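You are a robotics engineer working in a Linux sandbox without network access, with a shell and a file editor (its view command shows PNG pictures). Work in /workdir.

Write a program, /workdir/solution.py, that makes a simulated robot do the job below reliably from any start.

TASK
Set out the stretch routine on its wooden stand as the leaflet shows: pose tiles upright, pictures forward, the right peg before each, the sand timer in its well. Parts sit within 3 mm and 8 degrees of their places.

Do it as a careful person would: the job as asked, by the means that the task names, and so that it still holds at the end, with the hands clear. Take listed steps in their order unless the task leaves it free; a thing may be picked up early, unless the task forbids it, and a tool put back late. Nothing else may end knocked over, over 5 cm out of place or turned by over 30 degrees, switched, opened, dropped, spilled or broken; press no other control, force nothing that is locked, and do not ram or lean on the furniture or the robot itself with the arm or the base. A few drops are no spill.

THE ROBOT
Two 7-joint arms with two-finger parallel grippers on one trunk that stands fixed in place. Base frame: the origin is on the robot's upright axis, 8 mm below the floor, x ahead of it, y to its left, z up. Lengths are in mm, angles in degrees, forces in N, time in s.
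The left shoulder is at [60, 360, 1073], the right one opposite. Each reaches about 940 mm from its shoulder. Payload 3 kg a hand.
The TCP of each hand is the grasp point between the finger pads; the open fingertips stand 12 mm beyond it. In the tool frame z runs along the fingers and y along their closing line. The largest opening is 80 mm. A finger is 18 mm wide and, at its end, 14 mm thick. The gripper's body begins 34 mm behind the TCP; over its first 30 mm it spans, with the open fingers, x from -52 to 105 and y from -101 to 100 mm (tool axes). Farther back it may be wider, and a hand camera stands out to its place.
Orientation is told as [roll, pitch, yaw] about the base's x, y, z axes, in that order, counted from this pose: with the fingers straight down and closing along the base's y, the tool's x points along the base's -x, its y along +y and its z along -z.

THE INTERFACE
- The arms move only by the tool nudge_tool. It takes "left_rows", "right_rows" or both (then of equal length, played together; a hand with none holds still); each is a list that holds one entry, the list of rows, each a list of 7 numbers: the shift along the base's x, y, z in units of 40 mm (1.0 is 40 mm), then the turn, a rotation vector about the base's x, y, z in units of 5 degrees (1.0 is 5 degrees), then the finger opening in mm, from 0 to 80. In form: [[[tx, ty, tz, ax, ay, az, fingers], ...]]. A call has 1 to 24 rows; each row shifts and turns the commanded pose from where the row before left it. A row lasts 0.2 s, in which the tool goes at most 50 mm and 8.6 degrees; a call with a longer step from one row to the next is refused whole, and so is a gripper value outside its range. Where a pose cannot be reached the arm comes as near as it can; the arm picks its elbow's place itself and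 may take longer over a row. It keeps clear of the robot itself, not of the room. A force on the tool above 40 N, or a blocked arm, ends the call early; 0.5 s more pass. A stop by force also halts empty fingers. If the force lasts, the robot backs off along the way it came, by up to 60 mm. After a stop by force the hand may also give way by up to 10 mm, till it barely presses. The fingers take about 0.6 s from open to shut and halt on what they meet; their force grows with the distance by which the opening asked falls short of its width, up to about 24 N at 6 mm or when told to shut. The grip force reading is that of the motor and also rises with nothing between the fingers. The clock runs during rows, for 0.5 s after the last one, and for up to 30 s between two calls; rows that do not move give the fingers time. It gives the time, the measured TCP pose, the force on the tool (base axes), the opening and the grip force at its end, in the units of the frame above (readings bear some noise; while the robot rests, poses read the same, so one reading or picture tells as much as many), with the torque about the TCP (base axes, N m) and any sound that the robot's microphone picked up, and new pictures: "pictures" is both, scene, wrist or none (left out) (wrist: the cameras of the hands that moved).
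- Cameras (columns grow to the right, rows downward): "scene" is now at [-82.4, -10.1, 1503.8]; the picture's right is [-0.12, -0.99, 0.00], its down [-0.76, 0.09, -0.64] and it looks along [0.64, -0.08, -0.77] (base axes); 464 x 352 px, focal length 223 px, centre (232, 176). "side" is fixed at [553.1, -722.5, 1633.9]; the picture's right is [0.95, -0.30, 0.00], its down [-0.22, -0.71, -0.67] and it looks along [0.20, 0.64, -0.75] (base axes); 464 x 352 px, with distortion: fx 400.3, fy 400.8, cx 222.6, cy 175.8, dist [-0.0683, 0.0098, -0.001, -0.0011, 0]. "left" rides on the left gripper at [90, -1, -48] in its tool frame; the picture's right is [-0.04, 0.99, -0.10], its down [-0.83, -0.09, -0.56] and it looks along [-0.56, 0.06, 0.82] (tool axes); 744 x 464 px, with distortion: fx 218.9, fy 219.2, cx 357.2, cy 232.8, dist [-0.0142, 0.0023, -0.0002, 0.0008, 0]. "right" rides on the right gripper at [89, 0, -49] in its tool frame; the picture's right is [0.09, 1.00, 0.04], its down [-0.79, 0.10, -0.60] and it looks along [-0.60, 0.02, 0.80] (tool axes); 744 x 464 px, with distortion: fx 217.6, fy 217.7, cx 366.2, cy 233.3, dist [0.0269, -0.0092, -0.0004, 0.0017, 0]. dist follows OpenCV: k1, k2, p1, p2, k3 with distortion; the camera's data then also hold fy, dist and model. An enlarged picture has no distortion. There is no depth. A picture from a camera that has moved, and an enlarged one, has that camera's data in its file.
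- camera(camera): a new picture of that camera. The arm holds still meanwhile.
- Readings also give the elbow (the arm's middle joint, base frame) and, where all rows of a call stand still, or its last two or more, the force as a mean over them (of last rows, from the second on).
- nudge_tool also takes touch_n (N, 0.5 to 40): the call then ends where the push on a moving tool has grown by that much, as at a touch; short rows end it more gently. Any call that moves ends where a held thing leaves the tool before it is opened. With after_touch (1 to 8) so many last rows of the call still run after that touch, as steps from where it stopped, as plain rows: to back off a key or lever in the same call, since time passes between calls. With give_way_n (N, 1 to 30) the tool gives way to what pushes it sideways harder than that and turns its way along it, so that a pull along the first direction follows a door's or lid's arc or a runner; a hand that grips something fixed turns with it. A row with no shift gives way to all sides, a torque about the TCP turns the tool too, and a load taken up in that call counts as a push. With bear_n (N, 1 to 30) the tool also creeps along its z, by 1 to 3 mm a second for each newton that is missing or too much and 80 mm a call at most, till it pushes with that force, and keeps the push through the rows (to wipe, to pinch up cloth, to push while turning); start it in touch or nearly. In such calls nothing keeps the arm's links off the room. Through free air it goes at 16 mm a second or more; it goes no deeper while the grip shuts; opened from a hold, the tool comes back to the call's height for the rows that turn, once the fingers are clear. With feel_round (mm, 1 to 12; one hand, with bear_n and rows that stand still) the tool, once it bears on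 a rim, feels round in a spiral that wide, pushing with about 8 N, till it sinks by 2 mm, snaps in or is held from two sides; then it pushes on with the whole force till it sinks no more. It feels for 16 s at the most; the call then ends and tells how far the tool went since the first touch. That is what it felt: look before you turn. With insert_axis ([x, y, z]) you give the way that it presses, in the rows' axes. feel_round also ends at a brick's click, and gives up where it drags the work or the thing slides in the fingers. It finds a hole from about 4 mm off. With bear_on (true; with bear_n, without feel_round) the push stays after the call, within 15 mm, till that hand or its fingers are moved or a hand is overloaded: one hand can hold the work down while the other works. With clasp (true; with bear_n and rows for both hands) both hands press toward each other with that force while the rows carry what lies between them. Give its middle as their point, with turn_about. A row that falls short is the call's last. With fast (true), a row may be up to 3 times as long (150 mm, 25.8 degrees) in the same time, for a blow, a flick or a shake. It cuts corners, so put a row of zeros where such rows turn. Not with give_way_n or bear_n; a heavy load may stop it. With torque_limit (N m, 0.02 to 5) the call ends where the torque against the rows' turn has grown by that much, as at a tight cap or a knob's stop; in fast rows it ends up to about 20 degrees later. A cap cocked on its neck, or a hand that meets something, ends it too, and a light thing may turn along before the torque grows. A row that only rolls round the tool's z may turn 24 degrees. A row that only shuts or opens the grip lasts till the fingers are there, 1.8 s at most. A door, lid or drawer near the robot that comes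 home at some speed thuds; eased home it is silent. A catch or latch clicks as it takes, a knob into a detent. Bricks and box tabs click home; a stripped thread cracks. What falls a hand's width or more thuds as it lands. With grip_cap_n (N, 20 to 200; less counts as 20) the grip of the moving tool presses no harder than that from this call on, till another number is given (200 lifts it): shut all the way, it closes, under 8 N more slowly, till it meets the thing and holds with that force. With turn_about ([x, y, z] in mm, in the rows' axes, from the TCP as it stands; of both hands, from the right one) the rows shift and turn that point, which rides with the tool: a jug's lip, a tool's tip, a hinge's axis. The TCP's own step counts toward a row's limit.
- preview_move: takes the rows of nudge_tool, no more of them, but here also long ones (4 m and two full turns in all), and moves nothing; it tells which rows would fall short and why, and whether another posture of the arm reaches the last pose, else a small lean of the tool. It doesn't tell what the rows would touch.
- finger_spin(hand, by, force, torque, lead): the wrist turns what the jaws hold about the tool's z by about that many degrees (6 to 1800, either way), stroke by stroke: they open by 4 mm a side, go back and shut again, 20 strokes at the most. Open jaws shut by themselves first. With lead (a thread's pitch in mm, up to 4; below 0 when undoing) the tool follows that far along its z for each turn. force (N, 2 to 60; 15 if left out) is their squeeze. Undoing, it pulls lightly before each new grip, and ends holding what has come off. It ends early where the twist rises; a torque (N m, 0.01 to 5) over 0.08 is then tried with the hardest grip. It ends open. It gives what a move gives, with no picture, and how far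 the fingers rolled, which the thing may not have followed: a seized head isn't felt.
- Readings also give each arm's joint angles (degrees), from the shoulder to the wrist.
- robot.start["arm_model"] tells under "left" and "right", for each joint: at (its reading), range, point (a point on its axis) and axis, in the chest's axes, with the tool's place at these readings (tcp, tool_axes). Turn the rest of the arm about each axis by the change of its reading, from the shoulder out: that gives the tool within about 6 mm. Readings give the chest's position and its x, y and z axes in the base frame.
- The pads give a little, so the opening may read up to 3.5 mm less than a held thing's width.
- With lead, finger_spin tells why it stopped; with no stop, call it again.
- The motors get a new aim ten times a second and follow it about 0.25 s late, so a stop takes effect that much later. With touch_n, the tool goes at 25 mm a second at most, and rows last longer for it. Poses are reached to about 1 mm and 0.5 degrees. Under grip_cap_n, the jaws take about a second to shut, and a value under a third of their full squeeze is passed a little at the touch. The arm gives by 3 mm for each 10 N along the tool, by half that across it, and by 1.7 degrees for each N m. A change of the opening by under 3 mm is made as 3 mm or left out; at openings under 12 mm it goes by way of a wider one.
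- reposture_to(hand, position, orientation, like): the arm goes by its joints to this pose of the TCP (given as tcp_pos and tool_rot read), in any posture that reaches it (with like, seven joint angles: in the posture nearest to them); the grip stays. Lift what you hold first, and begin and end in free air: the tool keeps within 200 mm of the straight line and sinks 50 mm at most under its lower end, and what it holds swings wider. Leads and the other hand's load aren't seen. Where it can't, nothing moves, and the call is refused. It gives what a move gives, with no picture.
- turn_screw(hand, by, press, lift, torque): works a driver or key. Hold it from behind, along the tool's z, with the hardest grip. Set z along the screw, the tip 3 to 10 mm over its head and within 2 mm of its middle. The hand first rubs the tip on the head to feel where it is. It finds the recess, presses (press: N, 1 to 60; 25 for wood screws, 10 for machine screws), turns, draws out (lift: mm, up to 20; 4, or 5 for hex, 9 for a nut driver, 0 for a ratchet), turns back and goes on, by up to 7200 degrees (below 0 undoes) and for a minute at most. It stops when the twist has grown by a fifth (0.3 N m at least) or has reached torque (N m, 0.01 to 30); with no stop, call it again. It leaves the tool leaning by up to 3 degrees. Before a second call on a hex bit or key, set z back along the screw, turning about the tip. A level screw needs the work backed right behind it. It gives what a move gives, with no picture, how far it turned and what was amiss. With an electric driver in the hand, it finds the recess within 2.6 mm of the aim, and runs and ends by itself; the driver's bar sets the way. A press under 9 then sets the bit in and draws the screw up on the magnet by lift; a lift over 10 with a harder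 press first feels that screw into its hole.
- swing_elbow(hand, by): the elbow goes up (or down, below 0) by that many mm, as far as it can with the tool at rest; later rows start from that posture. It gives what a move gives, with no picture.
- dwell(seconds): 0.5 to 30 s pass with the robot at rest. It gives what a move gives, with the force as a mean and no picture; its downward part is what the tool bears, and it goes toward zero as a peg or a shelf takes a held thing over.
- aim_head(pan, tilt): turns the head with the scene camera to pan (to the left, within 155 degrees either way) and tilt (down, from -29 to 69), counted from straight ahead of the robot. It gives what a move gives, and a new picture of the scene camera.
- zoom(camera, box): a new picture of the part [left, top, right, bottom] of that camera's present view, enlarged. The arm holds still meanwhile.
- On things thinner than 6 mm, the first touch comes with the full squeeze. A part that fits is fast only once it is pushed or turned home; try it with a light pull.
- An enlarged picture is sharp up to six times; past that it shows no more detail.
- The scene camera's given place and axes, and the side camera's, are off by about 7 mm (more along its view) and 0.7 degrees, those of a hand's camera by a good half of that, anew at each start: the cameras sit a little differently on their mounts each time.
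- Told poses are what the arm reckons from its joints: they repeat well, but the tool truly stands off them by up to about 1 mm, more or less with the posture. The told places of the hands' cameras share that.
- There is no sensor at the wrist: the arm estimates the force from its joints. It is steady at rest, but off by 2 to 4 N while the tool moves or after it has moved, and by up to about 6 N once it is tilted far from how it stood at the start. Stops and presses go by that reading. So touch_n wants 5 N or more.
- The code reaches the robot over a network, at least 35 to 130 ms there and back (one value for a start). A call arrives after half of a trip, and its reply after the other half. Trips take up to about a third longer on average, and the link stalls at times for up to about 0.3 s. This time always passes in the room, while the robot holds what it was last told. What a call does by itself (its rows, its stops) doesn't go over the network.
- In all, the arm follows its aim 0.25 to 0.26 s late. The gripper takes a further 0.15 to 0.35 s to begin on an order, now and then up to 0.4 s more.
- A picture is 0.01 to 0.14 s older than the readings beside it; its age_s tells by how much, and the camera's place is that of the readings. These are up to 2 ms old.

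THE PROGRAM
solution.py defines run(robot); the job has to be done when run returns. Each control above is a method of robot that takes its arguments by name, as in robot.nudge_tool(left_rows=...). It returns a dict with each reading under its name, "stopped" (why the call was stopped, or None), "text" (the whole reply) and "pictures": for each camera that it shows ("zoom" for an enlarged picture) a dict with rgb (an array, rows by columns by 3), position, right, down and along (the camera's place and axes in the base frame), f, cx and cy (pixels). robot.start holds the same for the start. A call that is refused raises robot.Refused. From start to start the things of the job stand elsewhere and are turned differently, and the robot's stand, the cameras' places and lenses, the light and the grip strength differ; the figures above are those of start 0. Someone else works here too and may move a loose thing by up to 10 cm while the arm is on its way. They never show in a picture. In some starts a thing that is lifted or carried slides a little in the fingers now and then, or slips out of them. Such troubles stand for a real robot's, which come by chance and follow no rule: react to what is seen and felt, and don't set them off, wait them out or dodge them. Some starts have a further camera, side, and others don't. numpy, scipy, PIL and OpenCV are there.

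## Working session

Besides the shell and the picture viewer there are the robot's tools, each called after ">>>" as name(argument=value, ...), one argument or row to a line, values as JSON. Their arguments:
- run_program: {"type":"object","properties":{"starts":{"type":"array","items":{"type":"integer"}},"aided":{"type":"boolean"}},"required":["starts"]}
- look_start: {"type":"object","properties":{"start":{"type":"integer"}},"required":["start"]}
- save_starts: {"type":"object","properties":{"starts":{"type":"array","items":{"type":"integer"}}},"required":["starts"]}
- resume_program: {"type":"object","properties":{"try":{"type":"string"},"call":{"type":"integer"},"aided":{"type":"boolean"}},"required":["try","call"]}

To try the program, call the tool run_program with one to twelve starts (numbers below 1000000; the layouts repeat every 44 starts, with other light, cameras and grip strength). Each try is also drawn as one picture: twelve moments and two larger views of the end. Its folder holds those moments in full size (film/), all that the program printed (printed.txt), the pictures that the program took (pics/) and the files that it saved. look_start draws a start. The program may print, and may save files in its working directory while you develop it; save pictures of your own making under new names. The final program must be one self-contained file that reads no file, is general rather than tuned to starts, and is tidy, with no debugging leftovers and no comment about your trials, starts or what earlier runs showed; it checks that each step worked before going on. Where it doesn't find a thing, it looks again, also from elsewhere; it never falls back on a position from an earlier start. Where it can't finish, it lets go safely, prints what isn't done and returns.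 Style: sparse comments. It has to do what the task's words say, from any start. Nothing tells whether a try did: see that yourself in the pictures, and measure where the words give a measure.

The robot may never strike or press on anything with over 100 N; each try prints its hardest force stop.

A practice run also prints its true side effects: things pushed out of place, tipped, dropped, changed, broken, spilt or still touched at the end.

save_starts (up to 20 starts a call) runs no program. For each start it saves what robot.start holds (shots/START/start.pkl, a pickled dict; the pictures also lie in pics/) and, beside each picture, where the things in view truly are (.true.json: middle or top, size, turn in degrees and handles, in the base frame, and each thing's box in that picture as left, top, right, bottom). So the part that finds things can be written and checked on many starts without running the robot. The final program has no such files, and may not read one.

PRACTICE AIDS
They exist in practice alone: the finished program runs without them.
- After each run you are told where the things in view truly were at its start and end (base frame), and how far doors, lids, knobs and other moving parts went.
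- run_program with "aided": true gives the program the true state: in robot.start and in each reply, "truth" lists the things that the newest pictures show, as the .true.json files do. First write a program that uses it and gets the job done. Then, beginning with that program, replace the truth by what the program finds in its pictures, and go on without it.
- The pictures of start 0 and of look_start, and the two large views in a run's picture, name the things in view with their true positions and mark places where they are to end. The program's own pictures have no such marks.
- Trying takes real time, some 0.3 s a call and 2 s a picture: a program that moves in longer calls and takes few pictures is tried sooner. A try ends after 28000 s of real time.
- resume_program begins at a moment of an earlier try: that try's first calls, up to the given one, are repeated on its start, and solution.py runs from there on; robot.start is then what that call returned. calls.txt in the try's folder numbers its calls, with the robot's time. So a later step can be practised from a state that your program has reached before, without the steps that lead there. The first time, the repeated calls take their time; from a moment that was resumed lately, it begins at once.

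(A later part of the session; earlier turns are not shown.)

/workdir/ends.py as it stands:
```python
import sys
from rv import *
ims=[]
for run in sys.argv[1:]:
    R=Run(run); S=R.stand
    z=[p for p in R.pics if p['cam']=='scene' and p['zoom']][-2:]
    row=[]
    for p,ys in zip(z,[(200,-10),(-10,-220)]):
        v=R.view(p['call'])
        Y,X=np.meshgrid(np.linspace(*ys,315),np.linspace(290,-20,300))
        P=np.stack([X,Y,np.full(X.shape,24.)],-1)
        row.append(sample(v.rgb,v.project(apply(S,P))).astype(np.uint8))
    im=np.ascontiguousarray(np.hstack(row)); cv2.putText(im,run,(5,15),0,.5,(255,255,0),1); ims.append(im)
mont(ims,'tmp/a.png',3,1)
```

View /workdir/tmp/a.png

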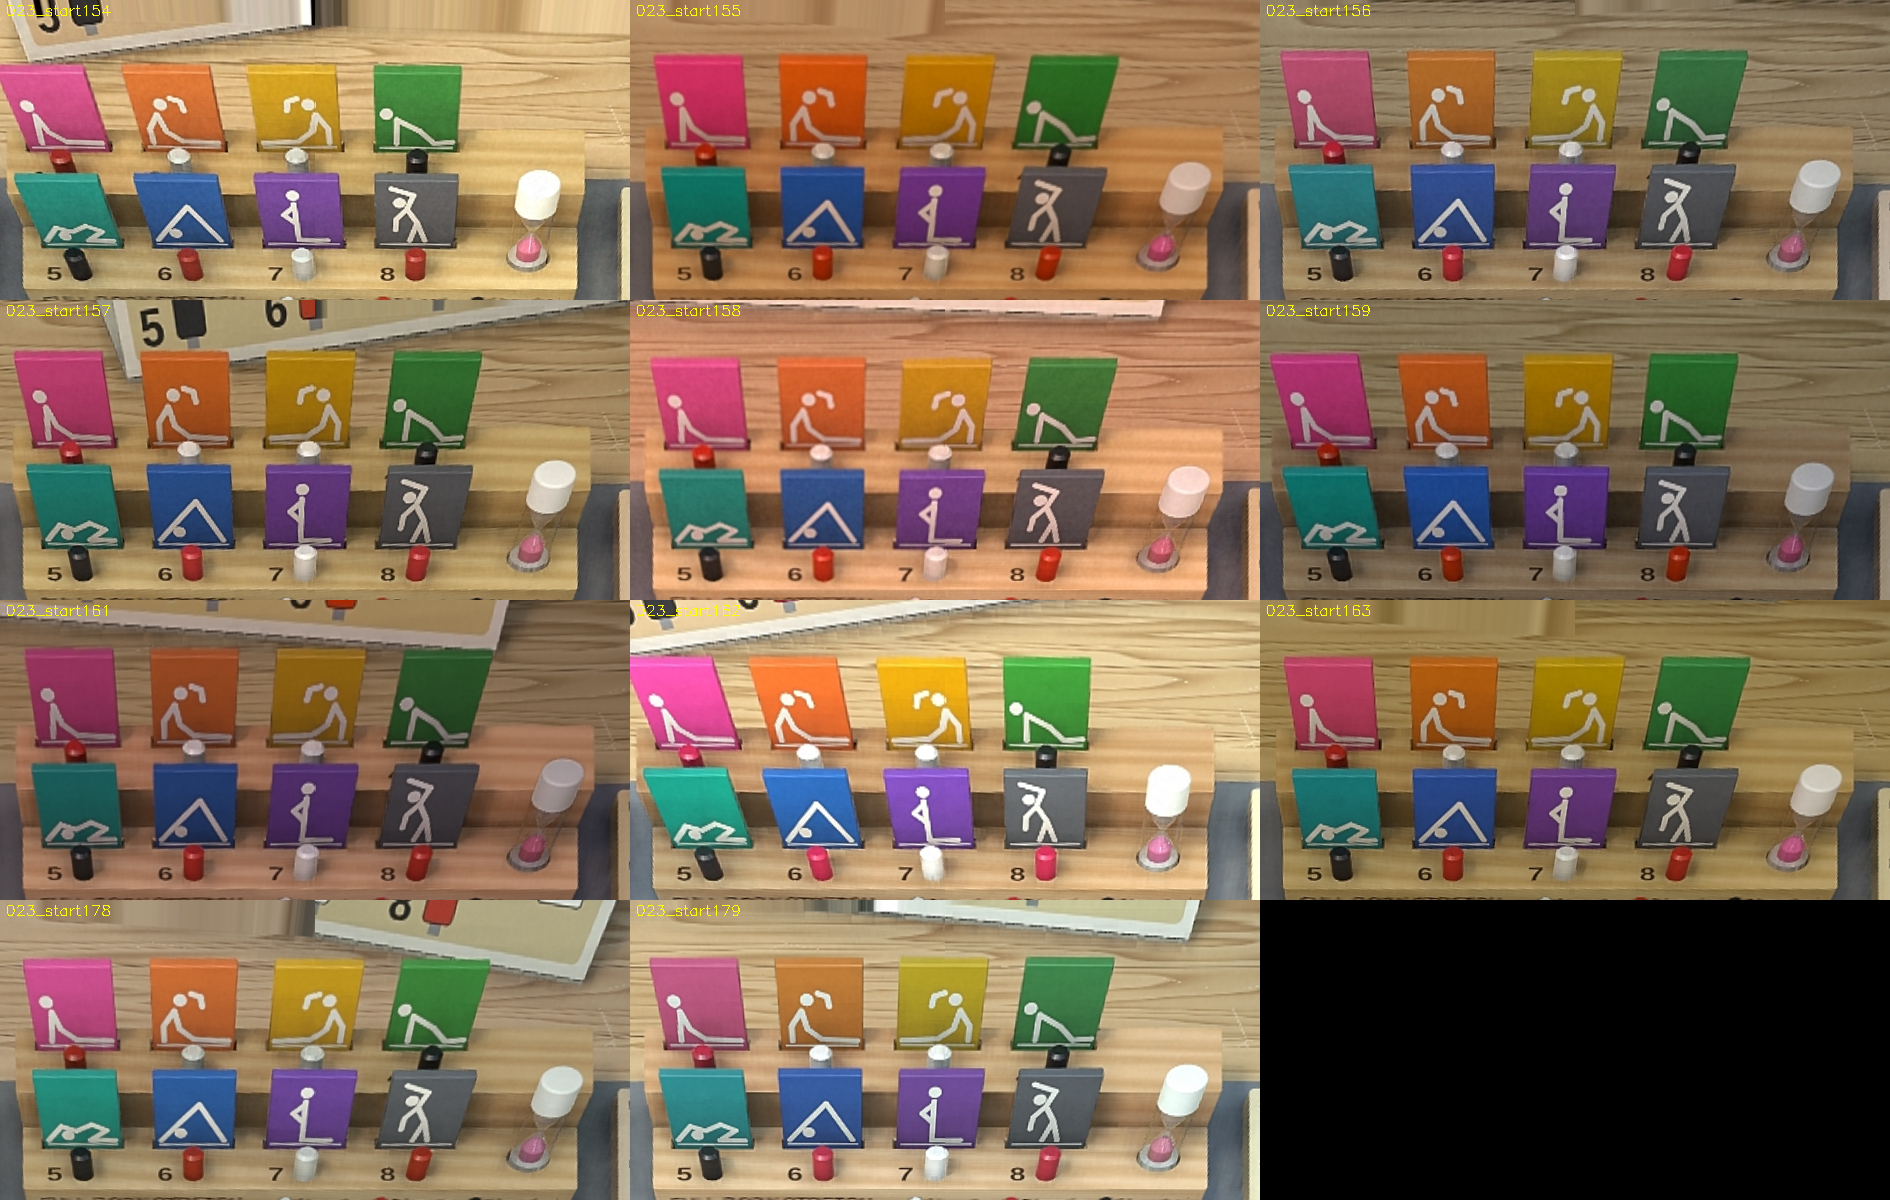

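>>> run_program(
  starts=[160,180,181,182,183,184,185,186,187,188,189,190],
)

```text
start 160: the program ran to its end; ended at 863 s after 499 calls; force stops 0; side effects: none; picture: runs/024_start160/film.png
truly, at the start (base frame, mm): cobra pose tile middle [608.0, -170.0, 857.0], turned 89.0 degrees; left twist pose tile middle [806.0, 329.0, 857.0], turned 88.0 degrees; right twist pose tile middle [682.0, 332.0, 857.0], turned -91.0 degrees; half plank pose tile middle [670.0, -172.0, 857.0], turned -91.0 degrees; child pose tile middle [620.0, 333.0, 857.0], turned 89.0 degrees; down dog pose tile middle [732.0, -173.0, 857.0], turned -91.0 degrees; tall kneeling pose tile middle [744.0, 331.0, 857.0], turned -91.0 degrees; side bend pose tile middle [794.0, -175.0, 857.0], turned 89.0 degrees; breath peg middle [604.0, 187.0, 839.0], turned -91.0 degrees; breath peg middle [602.0, 103.0, 839.0], turned -91.0 degrees; breath peg middle [599.0, -23.0, 839.0], turned -91.0 degrees; breath peg middle [599.0, 261.0, 835.0], turned 81.0 degrees; breath peg middle [600.0, 19.0, 839.0], turned -91.0 degrees; breath peg middle [576.0, -113.0, 835.0], turned -98.0 degrees; breath peg middle [603.0, 145.0, 839.0], turned 29.0 degrees; breath peg middle [601.0, 61.0, 839.0], turned -91.0 degrees
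truly, at the end (base frame, mm): cobra pose tile middle [812.0, 222.0, 890.0], turned -91.0 degrees; left twist pose tile middle [810.0, 148.0, 890.0], turned -91.0 degrees; right twist pose tile middle [809.0, 74.0, 890.0], turned -92.0 degrees; half plank pose tile middle [807.0, 0.0, 890.0], turned -90.0 degrees; child pose tile middle [748.0, 223.0, 862.0], turned -91.0 degrees; down dog pose tile middle [746.0, 149.0, 862.0], turned -91.0 degrees; tall kneeling pose tile middle [745.0, 76.0, 862.0], turned -92.0 degrees; side bend pose tile middle [743.0, 2.0, 862.0], turned -92.0 degrees; breath peg middle [714.0, 151.0, 845.0], turned -88.0 degrees; breath peg middle [713.0, 76.0, 845.0], turned -90.0 degrees; breath peg middle [778.0, 149.0, 873.0], turned -93.0 degrees; breath peg middle [716.0, 224.0, 845.0], turned 81.0 degrees; breath peg middle [775.0, 1.0, 873.0], turned -95.0 degrees; breath peg middle [711.0, 3.0, 845.0], turned -81.0 degrees; breath peg middle [777.0, 75.0, 873.0], turned 29.0 degrees; breath peg middle [780.0, 222.0, 873.0], turned -95.0 degrees
real 960 in calls 712 cpu 76

start 180: the program ran to its end; ended at 978 s after 575 calls; force stops 0; side effects: none; picture: runs/024_start180/film.png
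truly, at the start (base frame, mm): cobra pose tile middle [811.0, -141.0, 852.0], turned 96.0 degrees; left twist pose tile middle [823.0, 367.0, 852.0], turned 96.0 degrees; right twist pose tile middle [638.0, 348.0, 852.0], turned 96.0 degrees; half plank pose tile middle [749.0, -147.0, 852.0], turned 96.0 degrees; child pose tile middle [688.0, -153.0, 852.0], turned -84.0 degrees; down dog pose tile middle [761.0, 361.0, 852.0], turned 96.0 degrees; tall kneeling pose tile middle [700.0, 355.0, 852.0], turned 96.0 degrees; side bend pose tile middle [873.0, -135.0, 852.0], turned -84.0 degrees; breath peg middle [641.0, 201.0, 834.0], turned 153.0 degrees; breath peg middle [636.0, 243.0, 834.0], turned -153.0 degrees; breath peg middle [661.0, -8.0, 834.0], turned 84.0 degrees; breath peg middle [649.0, 117.0, 834.0], turned 60.0 degrees; breath peg middle [653.0, 76.0, 834.0], turned 31.0 degrees; breath peg middle [665.0, -50.0, 834.0], turned -40.0 degrees; breath peg middle [657.0, 34.0, 834.0], turned -162.0 degrees; breath peg middle [645.0, 159.0, 834.0], turned -53.0 degrees
truly, at the end (base frame, mm): cobra pose tile middle [844.0, 262.0, 885.0], turned -85.0 degrees; left twist pose tile middle [851.0, 187.0, 885.0], turned -85.0 degrees; right twist pose tile middle [857.0, 114.0, 885.0], turned -85.0 degrees; half plank pose tile middle [865.0, 40.0, 885.0], turned -84.0 degrees; child pose tile middle [780.0, 255.0, 857.0], turned -84.0 degrees; down dog pose tile middle [787.0, 181.0, 857.0], turned -85.0 degrees; tall kneeling pose tile middle [794.0, 108.0, 857.0], turned -85.0 degrees; side bend pose tile middle [801.0, 34.0, 857.0], turned -84.0 degrees; breath peg middle [755.0, 178.0, 840.0], turned 140.0 degrees; breath peg middle [762.0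, 105.0, 840.0], turned -155.0 degrees; breath peg middle [819.0, 184.0, 868.0], turned 83.0 degrees; breath peg middle [748.0, 252.0, 840.0], turned 60.0 degrees; breath peg middle [833.0, 37.0, 868.0], turned 30.0 degrees; breath peg middle [812.0, 259.0, 868.0], turned -39.0 degrees; breath peg middle [826.0, 110.0, 868.0], turned -164.0 degrees; breath peg middle [769.0, 31.0, 840.0], turned -39.0 degrees
real 1096 in calls 874 cpu 72

start 181: the program ran to its end; ended at 1052 s after 627 calls; force stops 0; side effects: none; picture: runs/024_start181/film.png
truly, at the start (base frame, mm): cobra pose tile middle [784.0, -340.0, 845.0], turned -90.0 degrees; left twist pose tile middle [723.0, 165.0, 845.0], turned -90.0 degrees; right twist pose tile middle [847.0, 164.0, 845.0], turned 90.0 degrees; half plank pose tile middle [722.0, -339.0, 845.0], turned -90.0 degrees; child pose tile middle [846.0, -340.0, 845.0], turned -90.0 degrees; down dog pose tile middle [660.0, -339.0, 845.0], turned 91.0 degrees; tall kneeling pose tile middle [785.0, 164.0, 845.0], turned -90.0 degrees; side bend pose tile middle [661.0, 165.0, 845.0], turned 90.0 degrees; breath peg middle [649.0, 18.0, 827.0], turned 178.0 degrees; breath peg middle [649.0, -66.0, 827.0], turned -90.0 degrees; breath peg middle [648.0, -108.0, 827.0], turned 13.0 degrees; breath peg middle [682.0, 84.0, 823.0], turned 169.0 degrees; breath peg middle [648.0, -150.0, 827.0], turned -90.0 degrees; breath peg middle [684.0, -223.0, 813.0], turned 83.0 degrees; breath peg middle [649.0, -24.0, 827.0], turned -90.0 degrees; breath peg middle [648.0, -192.0, 827.0], turned -111.0 degrees
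truly, at the end (base frame, mm): cobra pose tile middle [856.0, 57.0, 878.0], turned -91.0 degrees; left twist pose tile middle [855.0, -16.0, 878.0], turned -91.0 degrees; right twist pose tile middle [855.0, -91.0, 878.0], turned -90.0 degrees; half plank pose tile middle [855.0, -164.0, 878.0], turned -90.0 degrees; child pose tile middle [791.0, 58.0, 850.0], turned -90.0 degrees; down dog pose tile middle [791.0, -16.0, 850.0], turned -90.0 degrees; tall kneeling pose tile middle [791.0, -90.0, 850.0], turned -90.0 degrees; side bend pose tile middle [791.0, -164.0, 850.0], turned -90.0 degrees; breath peg middle [760.0, -17.0, 833.0], turned 177.0 degrees; breath peg middle [823.0, -90.0, 861.0], turned -76.0 degrees; breath peg middle [759.0, -90.0, 833.0], turned 13.0 degrees; breath peg middle [823.0, -164.0, 861.0], turned 175.0 degrees; breath peg middle [759.0, 57.0, 833.0], turned -92.0 degrees; breath peg middle [759.0, -164.0, 833.0], turned 59.0 degrees; breath peg middle [823.0, -16.0, 861.0], turned -90.0 degrees; breath peg middle [823.0, 57.0, 861.0], turned -111.0 degrees
real 1306 in calls 909 cpu 217

start 182: the program ran to its end; ended at 1498 s after 846 calls; force stops 0; side effects: none; picture: runs/024_start182/film.png
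truly, at the start (base frame, mm): cobra pose tile middle [687.0, 299.0, 845.0], turned 92.0 degrees; left twist pose tile middle [763.0, -203.0, 845.0], turned 92.0 degrees; right twist pose tile middle [825.0, -201.0, 845.0], turned -88.0 degrees; half plank pose tile middle [749.0, 301.0, 845.0], turned 92.0 degrees; child pose tile middle [887.0, -199.0, 845.0], turned -88.0 degrees; down dog pose tile middle [811.0, 303.0, 845.0], turned 92.0 degrees; tall kneeling pose tile middle [873.0, 304.0, 845.0], turned -88.0 degrees; side bend pose tile middle [701.0, -205.0, 845.0], turned 92.0 degrees; breath peg middle [679.0, 152.0, 827.0], turned -88.0 degrees; breath peg middle [705.0, 69.0, 823.0], turned 178.0 degrees; breath peg middle [685.0, -58.0, 827.0], turned -88.0 degrees; breath peg middle [716.0, 180.0, 813.0], turned 93.0 degrees; breath peg middle [684.0, -16.0, 827.0], turned -88.0 degrees; breath peg middle [686.0, -100.0, 827.0], turned -88.0 degrees; breath peg middle [680.0, 110.0, 827.0], turned -88.0 degrees; breath peg middle [700.0, 26.0, 827.0], turned -124.0 degrees
truly, at the end (base frame, mm): cobra pose tile middle [884.0, 198.0, 878.0], turned -88.0 degrees; left twist pose tile middle [887.0, 123.0, 878.0], turned -89.0 degrees; right twist pose tile middle [889.0, 50.0, 878.0], turned -89.0 degrees; half plank pose tile middle [891.0, -24.0, 878.0], turned -89.0 degrees; child pose tile middle [821.0, 196.0, 850.0], turned -88.0 degrees; down dog pose tile middle [823.0, 122.0, 850.0], turned -88.0 degrees; tall kneeling pose tile middle [825.0, 48.0, 850.0], turned -88.0 degrees; side bend pose tile middle [827.0, -26.0, 850.0], turned -88.0 degrees; breath peg middle [790.0, 121.0, 833.0], turned -102.0 degrees; breath peg middle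 [857.0, 49.0, 861.0], turned -179.0 degrees; breath peg middle [855.0, 123.0, 861.0], turned -88.0 degrees; breath peg middle [789.0, 195.0, 833.0], turned 119.0 degrees; breath peg middle [859.0, -25.0, 861.0], turned -88.0 degrees; breath peg middle [853.0, 197.0, 861.0], turned -90.0 degrees; breath peg middle [793.0, 47.0, 833.0], turned -90.0 degrees; breath peg middle [795.0, -27.0, 833.0], turned -103.0 degrees
the teal tile has slipped out of the fingers
the blue tile has slipped out of the fingers
the blue tile does not go into its seat
real 1986 in calls 1421 cpu 344

start 183: the program ran to its end; ended at 1353 s after 738 calls; force stops 0; side effects: none; picture: runs/024_start183/film.png
truly, at the start (base frame, mm): cobra pose tile middle [731.0, -188.0, 857.0], turned 91.0 degrees; left twist pose tile middle [793.0, -187.0, 857.0], turned -89.0 degrees; right twist pose tile middle [855.0, -186.0, 857.0], turned 91.0 degrees; half plank pose tile middle [639.0, 313.0, 854.0], turned 91.0 degrees; child pose tile middle [849.0, 318.0, 857.0], turned -89.0 degrees; down dog pose tile middle [669.0, -189.0, 857.0], turned -89.0 degrees; tall kneeling pose tile middle [725.0, 316.0, 857.0], turned 91.0 degrees; side bend pose tile middle [787.0, 317.0, 857.0], turned -89.0 degrees; breath peg middle [655.0, 42.0, 839.0], turned -32.0 degrees; breath peg middle [653.0, 168.0, 839.0], turned 179.0 degrees; breath peg middle [656.0, -84.0, 839.0], turned -134.0 degrees; breath peg middle [639.0, 247.0, 835.0], turned 64.0 degrees; breath peg middle [656.0, -42.0, 839.0], turned 169.0 degrees; breath peg middle [654.0, 126.0, 839.0], turned -22.0 degrees; breath peg middle [655.0, 0.0, 839.0], turned 45.0 degrees; breath peg middle [654.0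, 84.0, 839.0], turned 149.0 degrees
truly, at the end (base frame, mm): cobra pose tile middle [860.0, 210.0, 890.0], turned -90.0 degrees; left twist pose tile middle [861.0, 137.0, 890.0], turned -90.0 degrees; right twist pose tile middle [861.0, 63.0, 890.0], turned -90.0 degrees; half plank pose tile middle [862.0, -11.0, 890.0], turned -89.0 degrees; child pose tile middle [796.0, 210.0, 862.0], turned -89.0 degrees; down dog pose tile middle [797.0, 135.0, 862.0], turned -89.0 degrees; tall kneeling pose tile middle [797.0, 62.0, 862.0], turned -89.0 degrees; side bend pose tile middle [799.0, -13.0, 862.0], turned -89.0 degrees; breath peg middle [827.0, 210.0, 873.0], turned -33.0 degrees; breath peg middle [766.0, 62.0, 845.0], turned 174.0 degrees; breath peg middle [829.0, 62.0, 873.0], turned -133.0 degrees; breath peg middle [764.0, 209.0, 845.0], turned 129.0 degrees; breath peg middle [830.0, -11.0, 873.0], turned 166.0 degrees; breath peg middle [766.0, -12.0, 845.0], turned -6.0 degrees; breath peg middle [828.0, 136.0, 873.0], turned 46.0 degrees; breath peg middle [764.0, 135.0, 845.0], turned 144.0 degrees
the white sand timer does not seem to be where it was
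the green tile has slipped out of the fingers
the teal tile has slipped out of the fingers
the black peg has slipped out of the fingers
real 1684 in calls 1180 cpu 250

start 184: the program ran to its end; ended at 1052 s after 629 calls; force stops 0; side effects: none; picture: runs/024_start184/film.png
truly, at the start (base frame, mm): cobra pose tile middle [764.0, -303.0, 845.0], turned -96.0 degrees; left twist pose tile middle [878.0, 192.0, 845.0], turned -96.0 degrees; right twist pose tile middle [887.0, -316.0, 845.0], turned -96.0 degrees; half plank pose tile middle [754.0, 205.0, 845.0], turned -96.0 degrees; child pose tile middle [826.0, -309.0, 845.0], turned -96.0 degrees; down dog pose tile middle [939.0, 186.0, 845.0], turned -96.0 degrees; tall kneeling pose tile middle [816.0, 199.0, 845.0], turned -96.0 degrees; side bend pose tile middle [702.0, -296.0, 845.0], turned -96.0 degrees; breath peg middle [727.0, 60.0, 827.0], turned -96.0 degrees; breath peg middle [719.0, -24.0, 827.0], turned -96.0 degrees; breath peg middle [706.0, -149.0, 827.0], turned -96.0 degrees; breath peg middle [772.0, 119.0, 823.0], turned 2.0 degrees; breath peg middle [710.0, -107.0, 827.0], turned -96.0 degrees; breath peg middle [701.0, -191.0, 827.0], turned -96.0 degrees; breath peg middle [723.0, 18.0, 827.0], turned -96.0 degrees; breath peg middle [714.0, -65.0, 827.0], turned -96.0 degrees
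truly, at the end (base frame, mm): cobra pose tile middle [933.0, 79.0, 878.0], turned -96.0 degrees; left twist pose tile middle [925.0, 6.0, 878.0], turned -96.0 degrees; right twist pose tile middle [918.0, -69.0, 878.0], turned -96.0 degrees; half plank pose tile middle [911.0, -142.0, 878.0], turned -96.0 degrees; child pose tile middle [869.0, 86.0, 850.0], turned -96.0 degrees; down dog pose tile middle [862.0, 12.0, 850.0], turned -96.0 degrees; tall kneeling pose tile middle [855.0, -62.0, 850.0], turned -96.0 degrees; side bend pose tile middle [847.0, -135.0, 850.0], turned -96.0 degrees; breath peg middle [901.0, 82.0, 861.0], turned -107.0 degrees; breath peg middle [886.0, -65.0, 861.0], turned -110.0 degrees; breath peg middle [894.0, 8.0, 861.0], turned -97.0 degrees; breath peg middle [838.0, 88.0, 833.0], turned -51.0 degrees; breath peg middle [879.0, -139.0, 861.0], turned -83.0 degrees; breath peg middle [815.0, -133.0, 833.0], turned -80.0 degrees; breath peg middle [823.0, -58.0, 833.0], turned -95.0 degrees; breath peg middle [830.0, 15.0, 833.0], turned -97.0 degrees
real 1170 in calls 905 cpu 89

start 185: the program ran to its end; ended at 1382 s after 779 calls; force stops 0; side effects: none; picture: runs/024_start185/film.png
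truly, at the start (base frame, mm): cobra pose tile middle [598.0, -235.0, 846.0], turned -94.0 degrees; left twist pose tile middle [698.0, 263.0, 846.0], turned -94.0 degrees; right twist pose tile middle [722.0, -244.0, 846.0], turned -94.0 degrees; half plank pose tile middle [574.0, 272.0, 846.0], turned -94.0 degrees; child pose tile middle [660.0, -239.0, 846.0], turned -94.0 degrees; down dog pose tile middle [760.0, 259.0, 846.0], turned -94.0 degrees; tall kneeling pose tile middle [636.0, 268.0, 846.0], turned -94.0 degrees; side bend pose tile middle [537.0, -230.0, 846.0], turned -94.0 degrees; breath peg middle [551.0, 127.0, 828.0], turned -94.0 degrees; breath peg middle [545.0, 43.0, 828.0], turned -94.0 degrees; breath peg middle [536.0, -83.0, 828.0], turned -94.0 degrees; breath peg middle [556.0, 211.0, 824.0], turned 163.0 degrees; breath peg middle [539.0, -41.0, 828.0], turned -94.0 degrees; breath peg middle [533.0, -125.0, 828.0], turned -94.0 degrees; breath peg middle [548.0, 85.0, 828.0], turned -94.0 degrees; breath peg middle [579.0, 0.0, 813.0], turned 84.0 degrees
truly, at the end (base frame, mm): cobra pose tile middle [761.0, 151.0, 879.0], turned -94.0 degrees; left twist pose tile middle [756.0, 77.0, 879.0], turned -94.0 degrees; right twist pose tile middle [750.0, 4.0, 879.0], turned -94.0 degrees; half plank pose tile middle [744.0, -71.0, 879.0], turned -94.0 degrees; child pose tile middle [697.0, 156.0, 851.0], turned -94.0 degrees; down dog pose tile middle [691.0, 83.0, 851.0], turned -94.0 degrees; tall kneeling pose tile middle [686.0, 9.0, 851.0], turned -94.0 degrees; side bend pose tile middle [680.0, -66.0, 851.0], turned -94.0 degrees; breath peg middle [728.0, 153.0, 862.0], turned -94.0 degrees; breath peg middle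 [718.0, 6.0, 862.0], turned -94.0 degrees; breath peg middle [724.0, 80.0, 862.0], turned -95.0 degrees; breath peg middle [665.0, 159.0, 834.0], turned 127.0 degrees; breath peg middle [712.0, -67.0, 862.0], turned -96.0 degrees; breath peg middle [659.0, 85.0, 834.0], turned -80.0 degrees; breath peg middle [654.0, 10.0, 834.0], turned -94.0 degrees; breath peg middle [648.0, -63.0, 834.0], turned 135.0 degrees
the orange tile has slipped out of the fingers
the red peg has slipped out of the fingers
the white sand timer has slipped out of the fingers
the white sand timer does not go into its seat
the white sand timer does not seem to be where it was
real 1647 in calls 1178 cpu 255

start 186: the program ran to its end; ended at 949 s after 545 calls; force stops 0; side effects: none; picture: runs/024_start186/film.png
truly, at the start (base frame, mm): cobra pose tile middle [728.0, 221.0, 844.0], turned 86.0 degrees; left twist pose tile middle [666.0, 225.0, 844.0], turned -94.0 degrees; right twist pose tile middle [632.0, -278.0, 844.0], turned -94.0 degrees; half plank pose tile middle [570.0, -273.0, 844.0], turned 86.0 degrees; child pose tile middle [694.0, -282.0, 844.0], turned 86.0 degrees; down dog pose tile middle [756.0, -286.0, 844.0], turned 86.0 degrees; tall kneeling pose tile middle [790.0, 217.0, 844.0], turned 86.0 degrees; side bend pose tile middle [605.0, 229.0, 844.0], turned 86.0 degrees; breath peg middle [577.0, 0.0, 826.0], turned 26.0 degrees; breath peg middle [582.0, 84.0, 826.0], turned 101.0 degrees; breath peg middle [568.0, -126.0, 826.0], turned 98.0 degrees; breath peg middle [585.0, 126.0, 826.0], turned 46.0 degrees; breath peg middle [565.0, -168.0, 826.0], turned 135.0 degrees; breath peg middle [571.0, -84.0, 826.0], turned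 -162.0 degrees; breath peg middle [580.0, 42.0, 826.0], turned -157.0 degrees; breath peg middle [574.0, -42.0, 826.0], turned 92.0 degrees
truly, at the end (base frame, mm): cobra pose tile middle [791.0, 109.0, 877.0], turned -94.0 degrees; left twist pose tile middle [787.0, 36.0, 877.0], turned -94.0 degrees; right twist pose tile middle [782.0, -38.0, 877.0], turned -94.0 degrees; half plank pose tile middle [777.0, -112.0, 877.0], turned -94.0 degrees; child pose tile middle [728.0, 114.0, 849.0], turned -94.0 degrees; down dog pose tile middle [723.0, 40.0, 849.0], turned -94.0 degrees; tall kneeling pose tile middle [717.0, -34.0, 849.0], turned -94.0 degrees; side bend pose tile middle [713.0, -108.0, 849.0], turned -94.0 degrees; breath peg middle [759.0, 112.0, 860.0], turned 25.0 degrees; breath peg middle [750.0, -36.0, 860.0], turned 102.0 degrees; breath peg middle [754.0, 38.0, 860.0], turned 98.0 degrees; breath peg middle [696.0, 116.0, 832.0], turned 47.0 degrees; breath peg middle [745.0, -110.0, 860.0], turned 133.0 degrees; breath peg middle [681.0, -105.0, 832.0], turned -147.0 degrees; breath peg middle [686.0, -31.0, 832.0], turned -156.0 degrees; breath peg middle [691.0, 42.0, 832.0], turned 92.0 degrees
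real 953 in calls 825 cpu 52

start 187: the program ran to its end; ended at 885 s after 531 calls; force stops 0; side effects: none; picture: runs/024_start187/film.png
truly, at the start (base frame, mm): cobra pose tile middle [662.0, -122.0, 845.0], turned -84.0 degrees; left twist pose tile middle [847.0, -102.0, 845.0], turned -84.0 degrees; right twist pose tile middle [669.0, 386.0, 845.0], turned -84.0 degrees; half plank pose tile middle [792.0, 399.0, 845.0], turned -84.0 degrees; child pose tile middle [723.0, -115.0, 845.0], turned 96.0 degrees; down dog pose tile middle [607.0, 379.0, 845.0], turned -84.0 degrees; tall kneeling pose tile middle [785.0, -108.0, 845.0], turned -84.0 degrees; side bend pose tile middle [730.0, 393.0, 845.0], turned 96.0 degrees; breath peg middle [616.0, 190.0, 827.0], turned -62.0 degrees; breath peg middle [611.0, 232.0, 827.0], turned 128.0 degrees; breath peg middle [634.0, 23.0, 827.0], turned 71.0 degrees; breath peg middle [631.0, 265.0, 823.0], turned 105.0 degrees; breath peg middle [620.0, 148.0, 827.0], turned 104.0 degrees; breath peg middle [629.0, 65.0, 827.0], turned -73.0 degrees; breath peg middle [638.0, -19.0, 827.0], turned 107.0 degrees; breath peg middle [625.0, 107.0, 827.0], turned 64.0 degrees
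truly, at the end (base frame, mm): cobra pose tile middle [812.0, 294.0, 878.0], turned -83.0 degrees; left twist pose tile middle [820.0, 220.0, 878.0], turned -84.0 degrees; right twist pose tile middle [828.0, 147.0, 878.0], turned -83.0 degrees; half plank pose tile middle [837.0, 74.0, 878.0], turned -84.0 degrees; child pose tile middle [749.0, 287.0, 850.0], turned -84.0 degrees; down dog pose tile middle [757.0, 214.0, 850.0], turned -83.0 degrees; tall kneeling pose tile middle [765.0, 140.0, 850.0], turned -83.0 degrees; side bend pose tile middle [773.0, 66.0, 850.0], turned -83.0 degrees; breath peg middle [725.0, 210.0, 833.0], turned -46.0 degrees; breath peg middle [733.0, 137.0, 833.0], turned 127.0 degrees; breath peg middle [796.0, 144.0, 861.0], turned 75.0 degrees; breath peg middle [717.0, 283.0, 833.0], turned -80.0 degrees; breath peg middle [805.0, 70.0, 861.0], turned 115.0 degrees; breath peg middle [780.0, 291.0, 861.0], turned -74.0 degrees; breath peg middle [789.0, 217.0, 861.0], turned 108.0 degrees; breath peg middle [741.0, 63.0, 833.0], turned 77.0 degrees
real 1071 in calls 767 cpu 103

start 188: the program ran to its end; ended at 1190 s after 716 calls; force stops 0; side effects: none; picture: runs/024_start188/film.png
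truly, at the start (base frame, mm): cobra pose tile middle [845.0, -278.0, 843.0], turned 92.0 degrees; left twist pose tile middle [721.0, -282.0, 843.0], turned -88.0 degrees; right twist pose tile middle [830.0, 226.0, 843.0], turned 92.0 degrees; half plank pose tile middle [907.0, -276.0, 843.0], turned 92.0 degrees; child pose tile middle [706.0, 222.0, 843.0], turned 92.0 degrees; down dog pose tile middle [892.0, 228.0, 843.0], turned 92.0 degrees; tall kneeling pose tile middle [783.0, -280.0, 843.0], turned 92.0 degrees; side bend pose tile middle [768.0, 224.0, 843.0], turned -88.0 degrees; breath peg middle [697.0, 117.0, 825.0], turned -133.0 degrees; breath peg middle [701.0, -9.0, 825.0], turned 98.0 degrees; breath peg middle [704.0, -135.0, 825.0], turned 67.0 degrees; breath peg middle [700.0, 33.0, 825.0], turned -12.0 degrees; breath peg middle [703.0, -93.0, 825.0], turned 90.0 degrees; breath peg middle [706.0, -177.0, 825.0], turned 41.0 degrees; breath peg middle [698.0, 75.0, 825.0], turned -13.0 degrees; breath peg middle [702.0, -51.0, 825.0], turned -163.0 degrees
truly, at the end (base frame, mm): cobra pose tile middle [904.0, 120.0, 876.0], turned -89.0 degrees; left twist pose tile middle [906.0, 47.0, 876.0], turned -88.0 degrees; right twist pose tile middle [908.0, -27.0, 876.0], turned -88.0 degrees; half plank pose tile middle [910.0, -101.0, 876.0], turned -88.0 degrees; child pose tile middle [840.0, 119.0, 848.0], turned -89.0 degrees; down dog pose tile middle [842.0, 45.0, 848.0], turned -88.0 degrees; tall kneeling pose tile middle [844.0, -29.0, 848.0], turned -89.0 degrees; side bend pose tile middle [847.0, -103.0, 848.0], turned -89.0 degrees; breath peg middle [810.0, 44.0, 831.0], turned -133.0 degrees; breath peg middle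 [876.0, -28.0, 859.0], turned 98.0 degrees; breath peg middle [874.0, 45.0, 859.0], turned 68.0 degrees; breath peg middle [878.0, -102.0, 859.0], turned -13.0 degrees; breath peg middle [808.0, 118.0, 831.0], turned 89.0 degrees; breath peg middle [815.0, -104.0, 831.0], turned 84.0 degrees; breath peg middle [813.0, -30.0, 831.0], turned -14.0 degrees; breath peg middle [872.0, 120.0, 859.0], turned -162.0 degrees
real 1211 in calls 1049 cpu 65

start 189: the program ran to its end; ended at 1139 s after 674 calls; force stops 0; side effects: none; picture: runs/024_start189/film.png
truly, at the start (base frame, mm): cobra pose tile middle [763.0, 330.0, 849.0], turned -89.0 degrees; left twist pose tile middle [712.0, -176.0, 849.0], turned 91.0 degrees; right twist pose tile middle [825.0, 331.0, 849.0], turned 91.0 degrees; half plank pose tile middle [836.0, -173.0, 849.0], turned -89.0 degrees; child pose tile middle [678.0, 334.0, 846.0], turned -91.0 degrees; down dog pose tile middle [774.0, -174.0, 849.0], turned 91.0 degrees; tall kneeling pose tile middle [887.0, 332.0, 849.0], turned -89.0 degrees; side bend pose tile middle [898.0, -172.0, 849.0], turned 91.0 degrees; breath peg middle [692.0, 181.0, 831.0], turned -89.0 degrees; breath peg middle [698.0, -71.0, 831.0], turned 13.0 degrees; breath peg middle [696.0, 13.0, 831.0], turned 11.0 degrees; breath peg middle [692.0, 263.0, 827.0], turned 46.0 degrees; breath peg middle [697.0, -29.0, 831.0], turned -93.0 degrees; breath peg middle [693.0, 139.0, 831.0], turned 161.0 degrees; breath peg middle [694.0, 97.0, 831.0], turned 44.0 degrees; breath peg middle [732.0, 61.0, 817.0], turned 91.0 degrees
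truly, at the end (base frame, mm): cobra pose tile middle [899.0, 225.0, 882.0], turned -89.0 degrees; left twist pose tile middle [900.0, 151.0, 882.0], turned -88.0 degrees; right twist pose tile middle [902.0, 77.0, 882.0], turned -89.0 degrees; half plank pose tile middle [903.0, 4.0, 882.0], turned -89.0 degrees; child pose tile middle [835.0, 224.0, 854.0], turned -89.0 degrees; down dog pose tile middle [837.0, 150.0, 854.0], turned -89.0 degrees; tall kneeling pose tile middle [838.0, 76.0, 854.0], turned -89.0 degrees; side bend pose tile middle [839.0, 2.0, 854.0], turned -90.0 degrees; breath peg middle [867.0, 225.0, 865.0], turned -102.0 degrees; breath peg middle [869.0, 151.0, 865.0], turned 13.0 degrees; breath peg middle [870.0, 76.0, 865.0], turned 11.0 degrees; breath peg middle [803.0, 223.0, 837.0], turned 97.0 degrees; breath peg middle [871.0, 3.0, 865.0], turned -91.0 degrees; breath peg middle [805.0, 149.0, 837.0], turned 145.0 degrees; breath peg middle [806.0, 76.0, 837.0], turned 30.0 degrees; breath peg middle [807.0, 1.0, 837.0], turned 45.0 degrees
real 1304 in calls 1025 cpu 95

start 190: the program ran to its end; ended at 1282 s after 741 calls; force stops 0; side effects: none; picture: runs/024_start190/film.png
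truly, at the start (base frame, mm): cobra pose tile middle [660.0, 292.0, 846.0], turned -94.0 degrees; left twist pose tile middle [629.0, -211.0, 846.0], turned 86.0 degrees; right twist pose tile middle [691.0, -215.0, 846.0], turned 87.0 degrees; half plank pose tile middle [753.0, -219.0, 846.0], turned -93.0 degrees; child pose tile middle [598.0, 296.0, 846.0], turned -93.0 degrees; down dog pose tile middle [567.0, -207.0, 846.0], turned -94.0 degrees; tall kneeling pose tile middle [784.0, 284.0, 846.0], turned -94.0 degrees; side bend pose tile middle [722.0, 288.0, 846.0], turned 85.0 degrees; breath peg middle [575.0, 108.0, 828.0], turned 139.0 degrees; breath peg middle [572.0, 66.0, 828.0], turned -92.0 degrees; breath peg middle [564.0, -60.0, 828.0], turned -94.0 degrees; breath peg middle [566.0, 216.0, 824.0], turned -44.0 degrees; breath peg middle [567.0, -18.0, 828.0], turned 178.0 degrees; breath peg middle [558.0, -124.0, 828.0], turned 119.0 degrees; breath peg middle [577.0, 150.0, 828.0], turned 89.0 degrees; breath peg middle [594.0, 24.0, 824.0], turned 90.0 degrees
truly, at the end (base frame, mm): cobra pose tile middle [786.0, 176.0, 879.0], turned -94.0 degrees; left twist pose tile middle [782.0, 102.0, 879.0], turned -93.0 degrees; right twist pose tile middle [777.0, 29.0, 879.0], turned -93.0 degrees; half plank pose tile middle [773.0, -44.0, 879.0], turned -94.0 degrees; child pose tile middle [722.0, 181.0, 851.0], turned -94.0 degrees; down dog pose tile middle [718.0, 106.0, 851.0], turned -93.0 degrees; tall kneeling pose tile middle [713.0, 33.0, 851.0], turned -93.0 degrees; side bend pose tile middle [709.0, -41.0, 851.0], turned -93.0 degrees; breath peg middle [754.0, 178.0, 862.0], turned 129.0 degrees; breath peg middle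 [745.0, 31.0, 862.0], turned -91.0 degrees; breath peg middle [681.0, 35.0, 834.0], turned -94.0 degrees; breath peg middle [740.0, -42.0, 862.0], turned -34.0 degrees; breath peg middle [690.0, 183.0, 834.0], turned 176.0 degrees; breath peg middle [676.0, -39.0, 834.0], turned -128.0 degrees; breath peg middle [750.0, 105.0, 862.0], turned 88.0 degrees; breath peg middle [686.0, 109.0, 834.0], turned 96.0 degrees
the green tile has slipped out of the fingers
the red peg met something above its seat
the red peg does not seem to be where it was
the white sand timer does not seem to be where it was
real 1732 in calls 1161 cpu 348
```

```bash
cd /workdir && python ends.py 024_start{160,180,181,182,183,184,185,186,187,188,189,190} && python summ.py 024_start182 024_start183 024_start185 024_start190 | cut -c1-260
```

```text
== 024_start182
242 teal tile c1.0 l w52 l30 ->stand g(0,52.0) FAIL !256 the teal tile has slipped out of the fingers [survey 274 missing []]
295 blue tile c2.4 l w52 l10 ->stand g(-0,51.5) FAIL !309 the blue tile has slipped out of the fingers [survey 328 missing []]
328 blue tile c2.9 l w52 l3 ->stand g(-0,52.0) 15 14 PECK14 PECK14 PECK14 PECK14 PECK14 PECK14 PECK13 PECK13 PECK13 PECK12 PECK12 PECK11 FAIL -1 ok !390 the blue tile does not go into its seat [survey 412 missing []]
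723 red peg c9.4 l w14 l20 ->rack g(-0,12.7) SLIDE@739[-1.  0.  4.] 1 ok
== 024_start183
168 yellow tile c3.3 l w52 l30 ->stand !177 the white sand timer does not seem to be where it was [survey 198 missing []]
245 green tile c2.5 l w52 l39 ->stand g(0,51.3) FAIL !260 the green tile has slipped out of the fingers [survey 279 missing []]
331 teal tile c4.2 l w8 l0 ->rack g(-1,8.0) SLIDE@343[ 0.  0. 11.] FAIL !344 the teal tile has slipped out of the fingers [survey 362 missing []]
530 black peg c1.1 l w14 l30 ->stand g(0,13.0) !541 the black peg has slipped out of the fingers [survey 559 missing []]
559 black peg c1.1 r w14 l30 ->stand g(-1,13.1) SLIDE@577[-6.  0.  9.] 11 -0 ok
== 024_start185
79 orange tile c2.1 l w52 l20 ->stand g(-0,51.5) FAIL !91 the orange tile has slipped out of the fingers [survey 110 missing []]
461 red peg c9.2 l w14 l20 ->rack g(-0,12.7) FAIL !479 the red peg has slipped out of the fingers [survey 498 missing []]
523 red peg c4.4 r w14 l25 ->strip g(0,12.9) SLIDE@543[ 3.  0. -2.] 2 ok
580 white sand timer c1.0 l w26 l30 ->stand g(0,25.6) FAIL !592 the white sand timer has slipped out of the fingers [survey 612 missing []]
633 white sand timer c2.0 l w26 l30 ->stand g(0,24.9) SLIDE@651[ 6.  0. -2.] 22 PECK22 PECK22 PECK22 PECK22 PECK22 PECK6 PECK6 FAIL -1 ok !684 the white sand timer does not go into its seat [survey 708 missing []]
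708 white sand timer c3.9 r w26 l15 ->stand !713 the white sand timer does not seem to be where it was [survey 733 missing []]
733 white sand timer c4.4 r w26 l15 ->stand g(0,24.9) SLIDE@747[14.  0. -3.] -1 -1 ok [survey 779 missing []]
== 024_start190
146 green tile c2.1 r w52 l20 ->stand g(0,51.3) FAIL !158 the green tile has slipped out of the fingers [survey 177 missing ['black peg', 'white peg']] [survey 199 missing ['black peg', 'white peg']]
445 red peg c4.7 r w14 l25 ->strip g(0,12.5) FAIL 12 8 PECK8 PECK6 PECK6 PECK4 ok !491 the red peg met something above its seat [survey 511 missing []]
563 red peg c4.4 r w14 l25 ->strip g(0,12.9) SLIDE@579[1. 0. 3.] SLIDE@584[-10.   0.   6.] 2 ok
588 red peg c1.2 l w14 l30 ->stand !597 the red peg does not seem to be where it was [survey 618 missing []]
618 red peg c4.6 l w14 l25 ->strip !623 the white sand timer does not seem to be where it was [survey 646 missing []]
```

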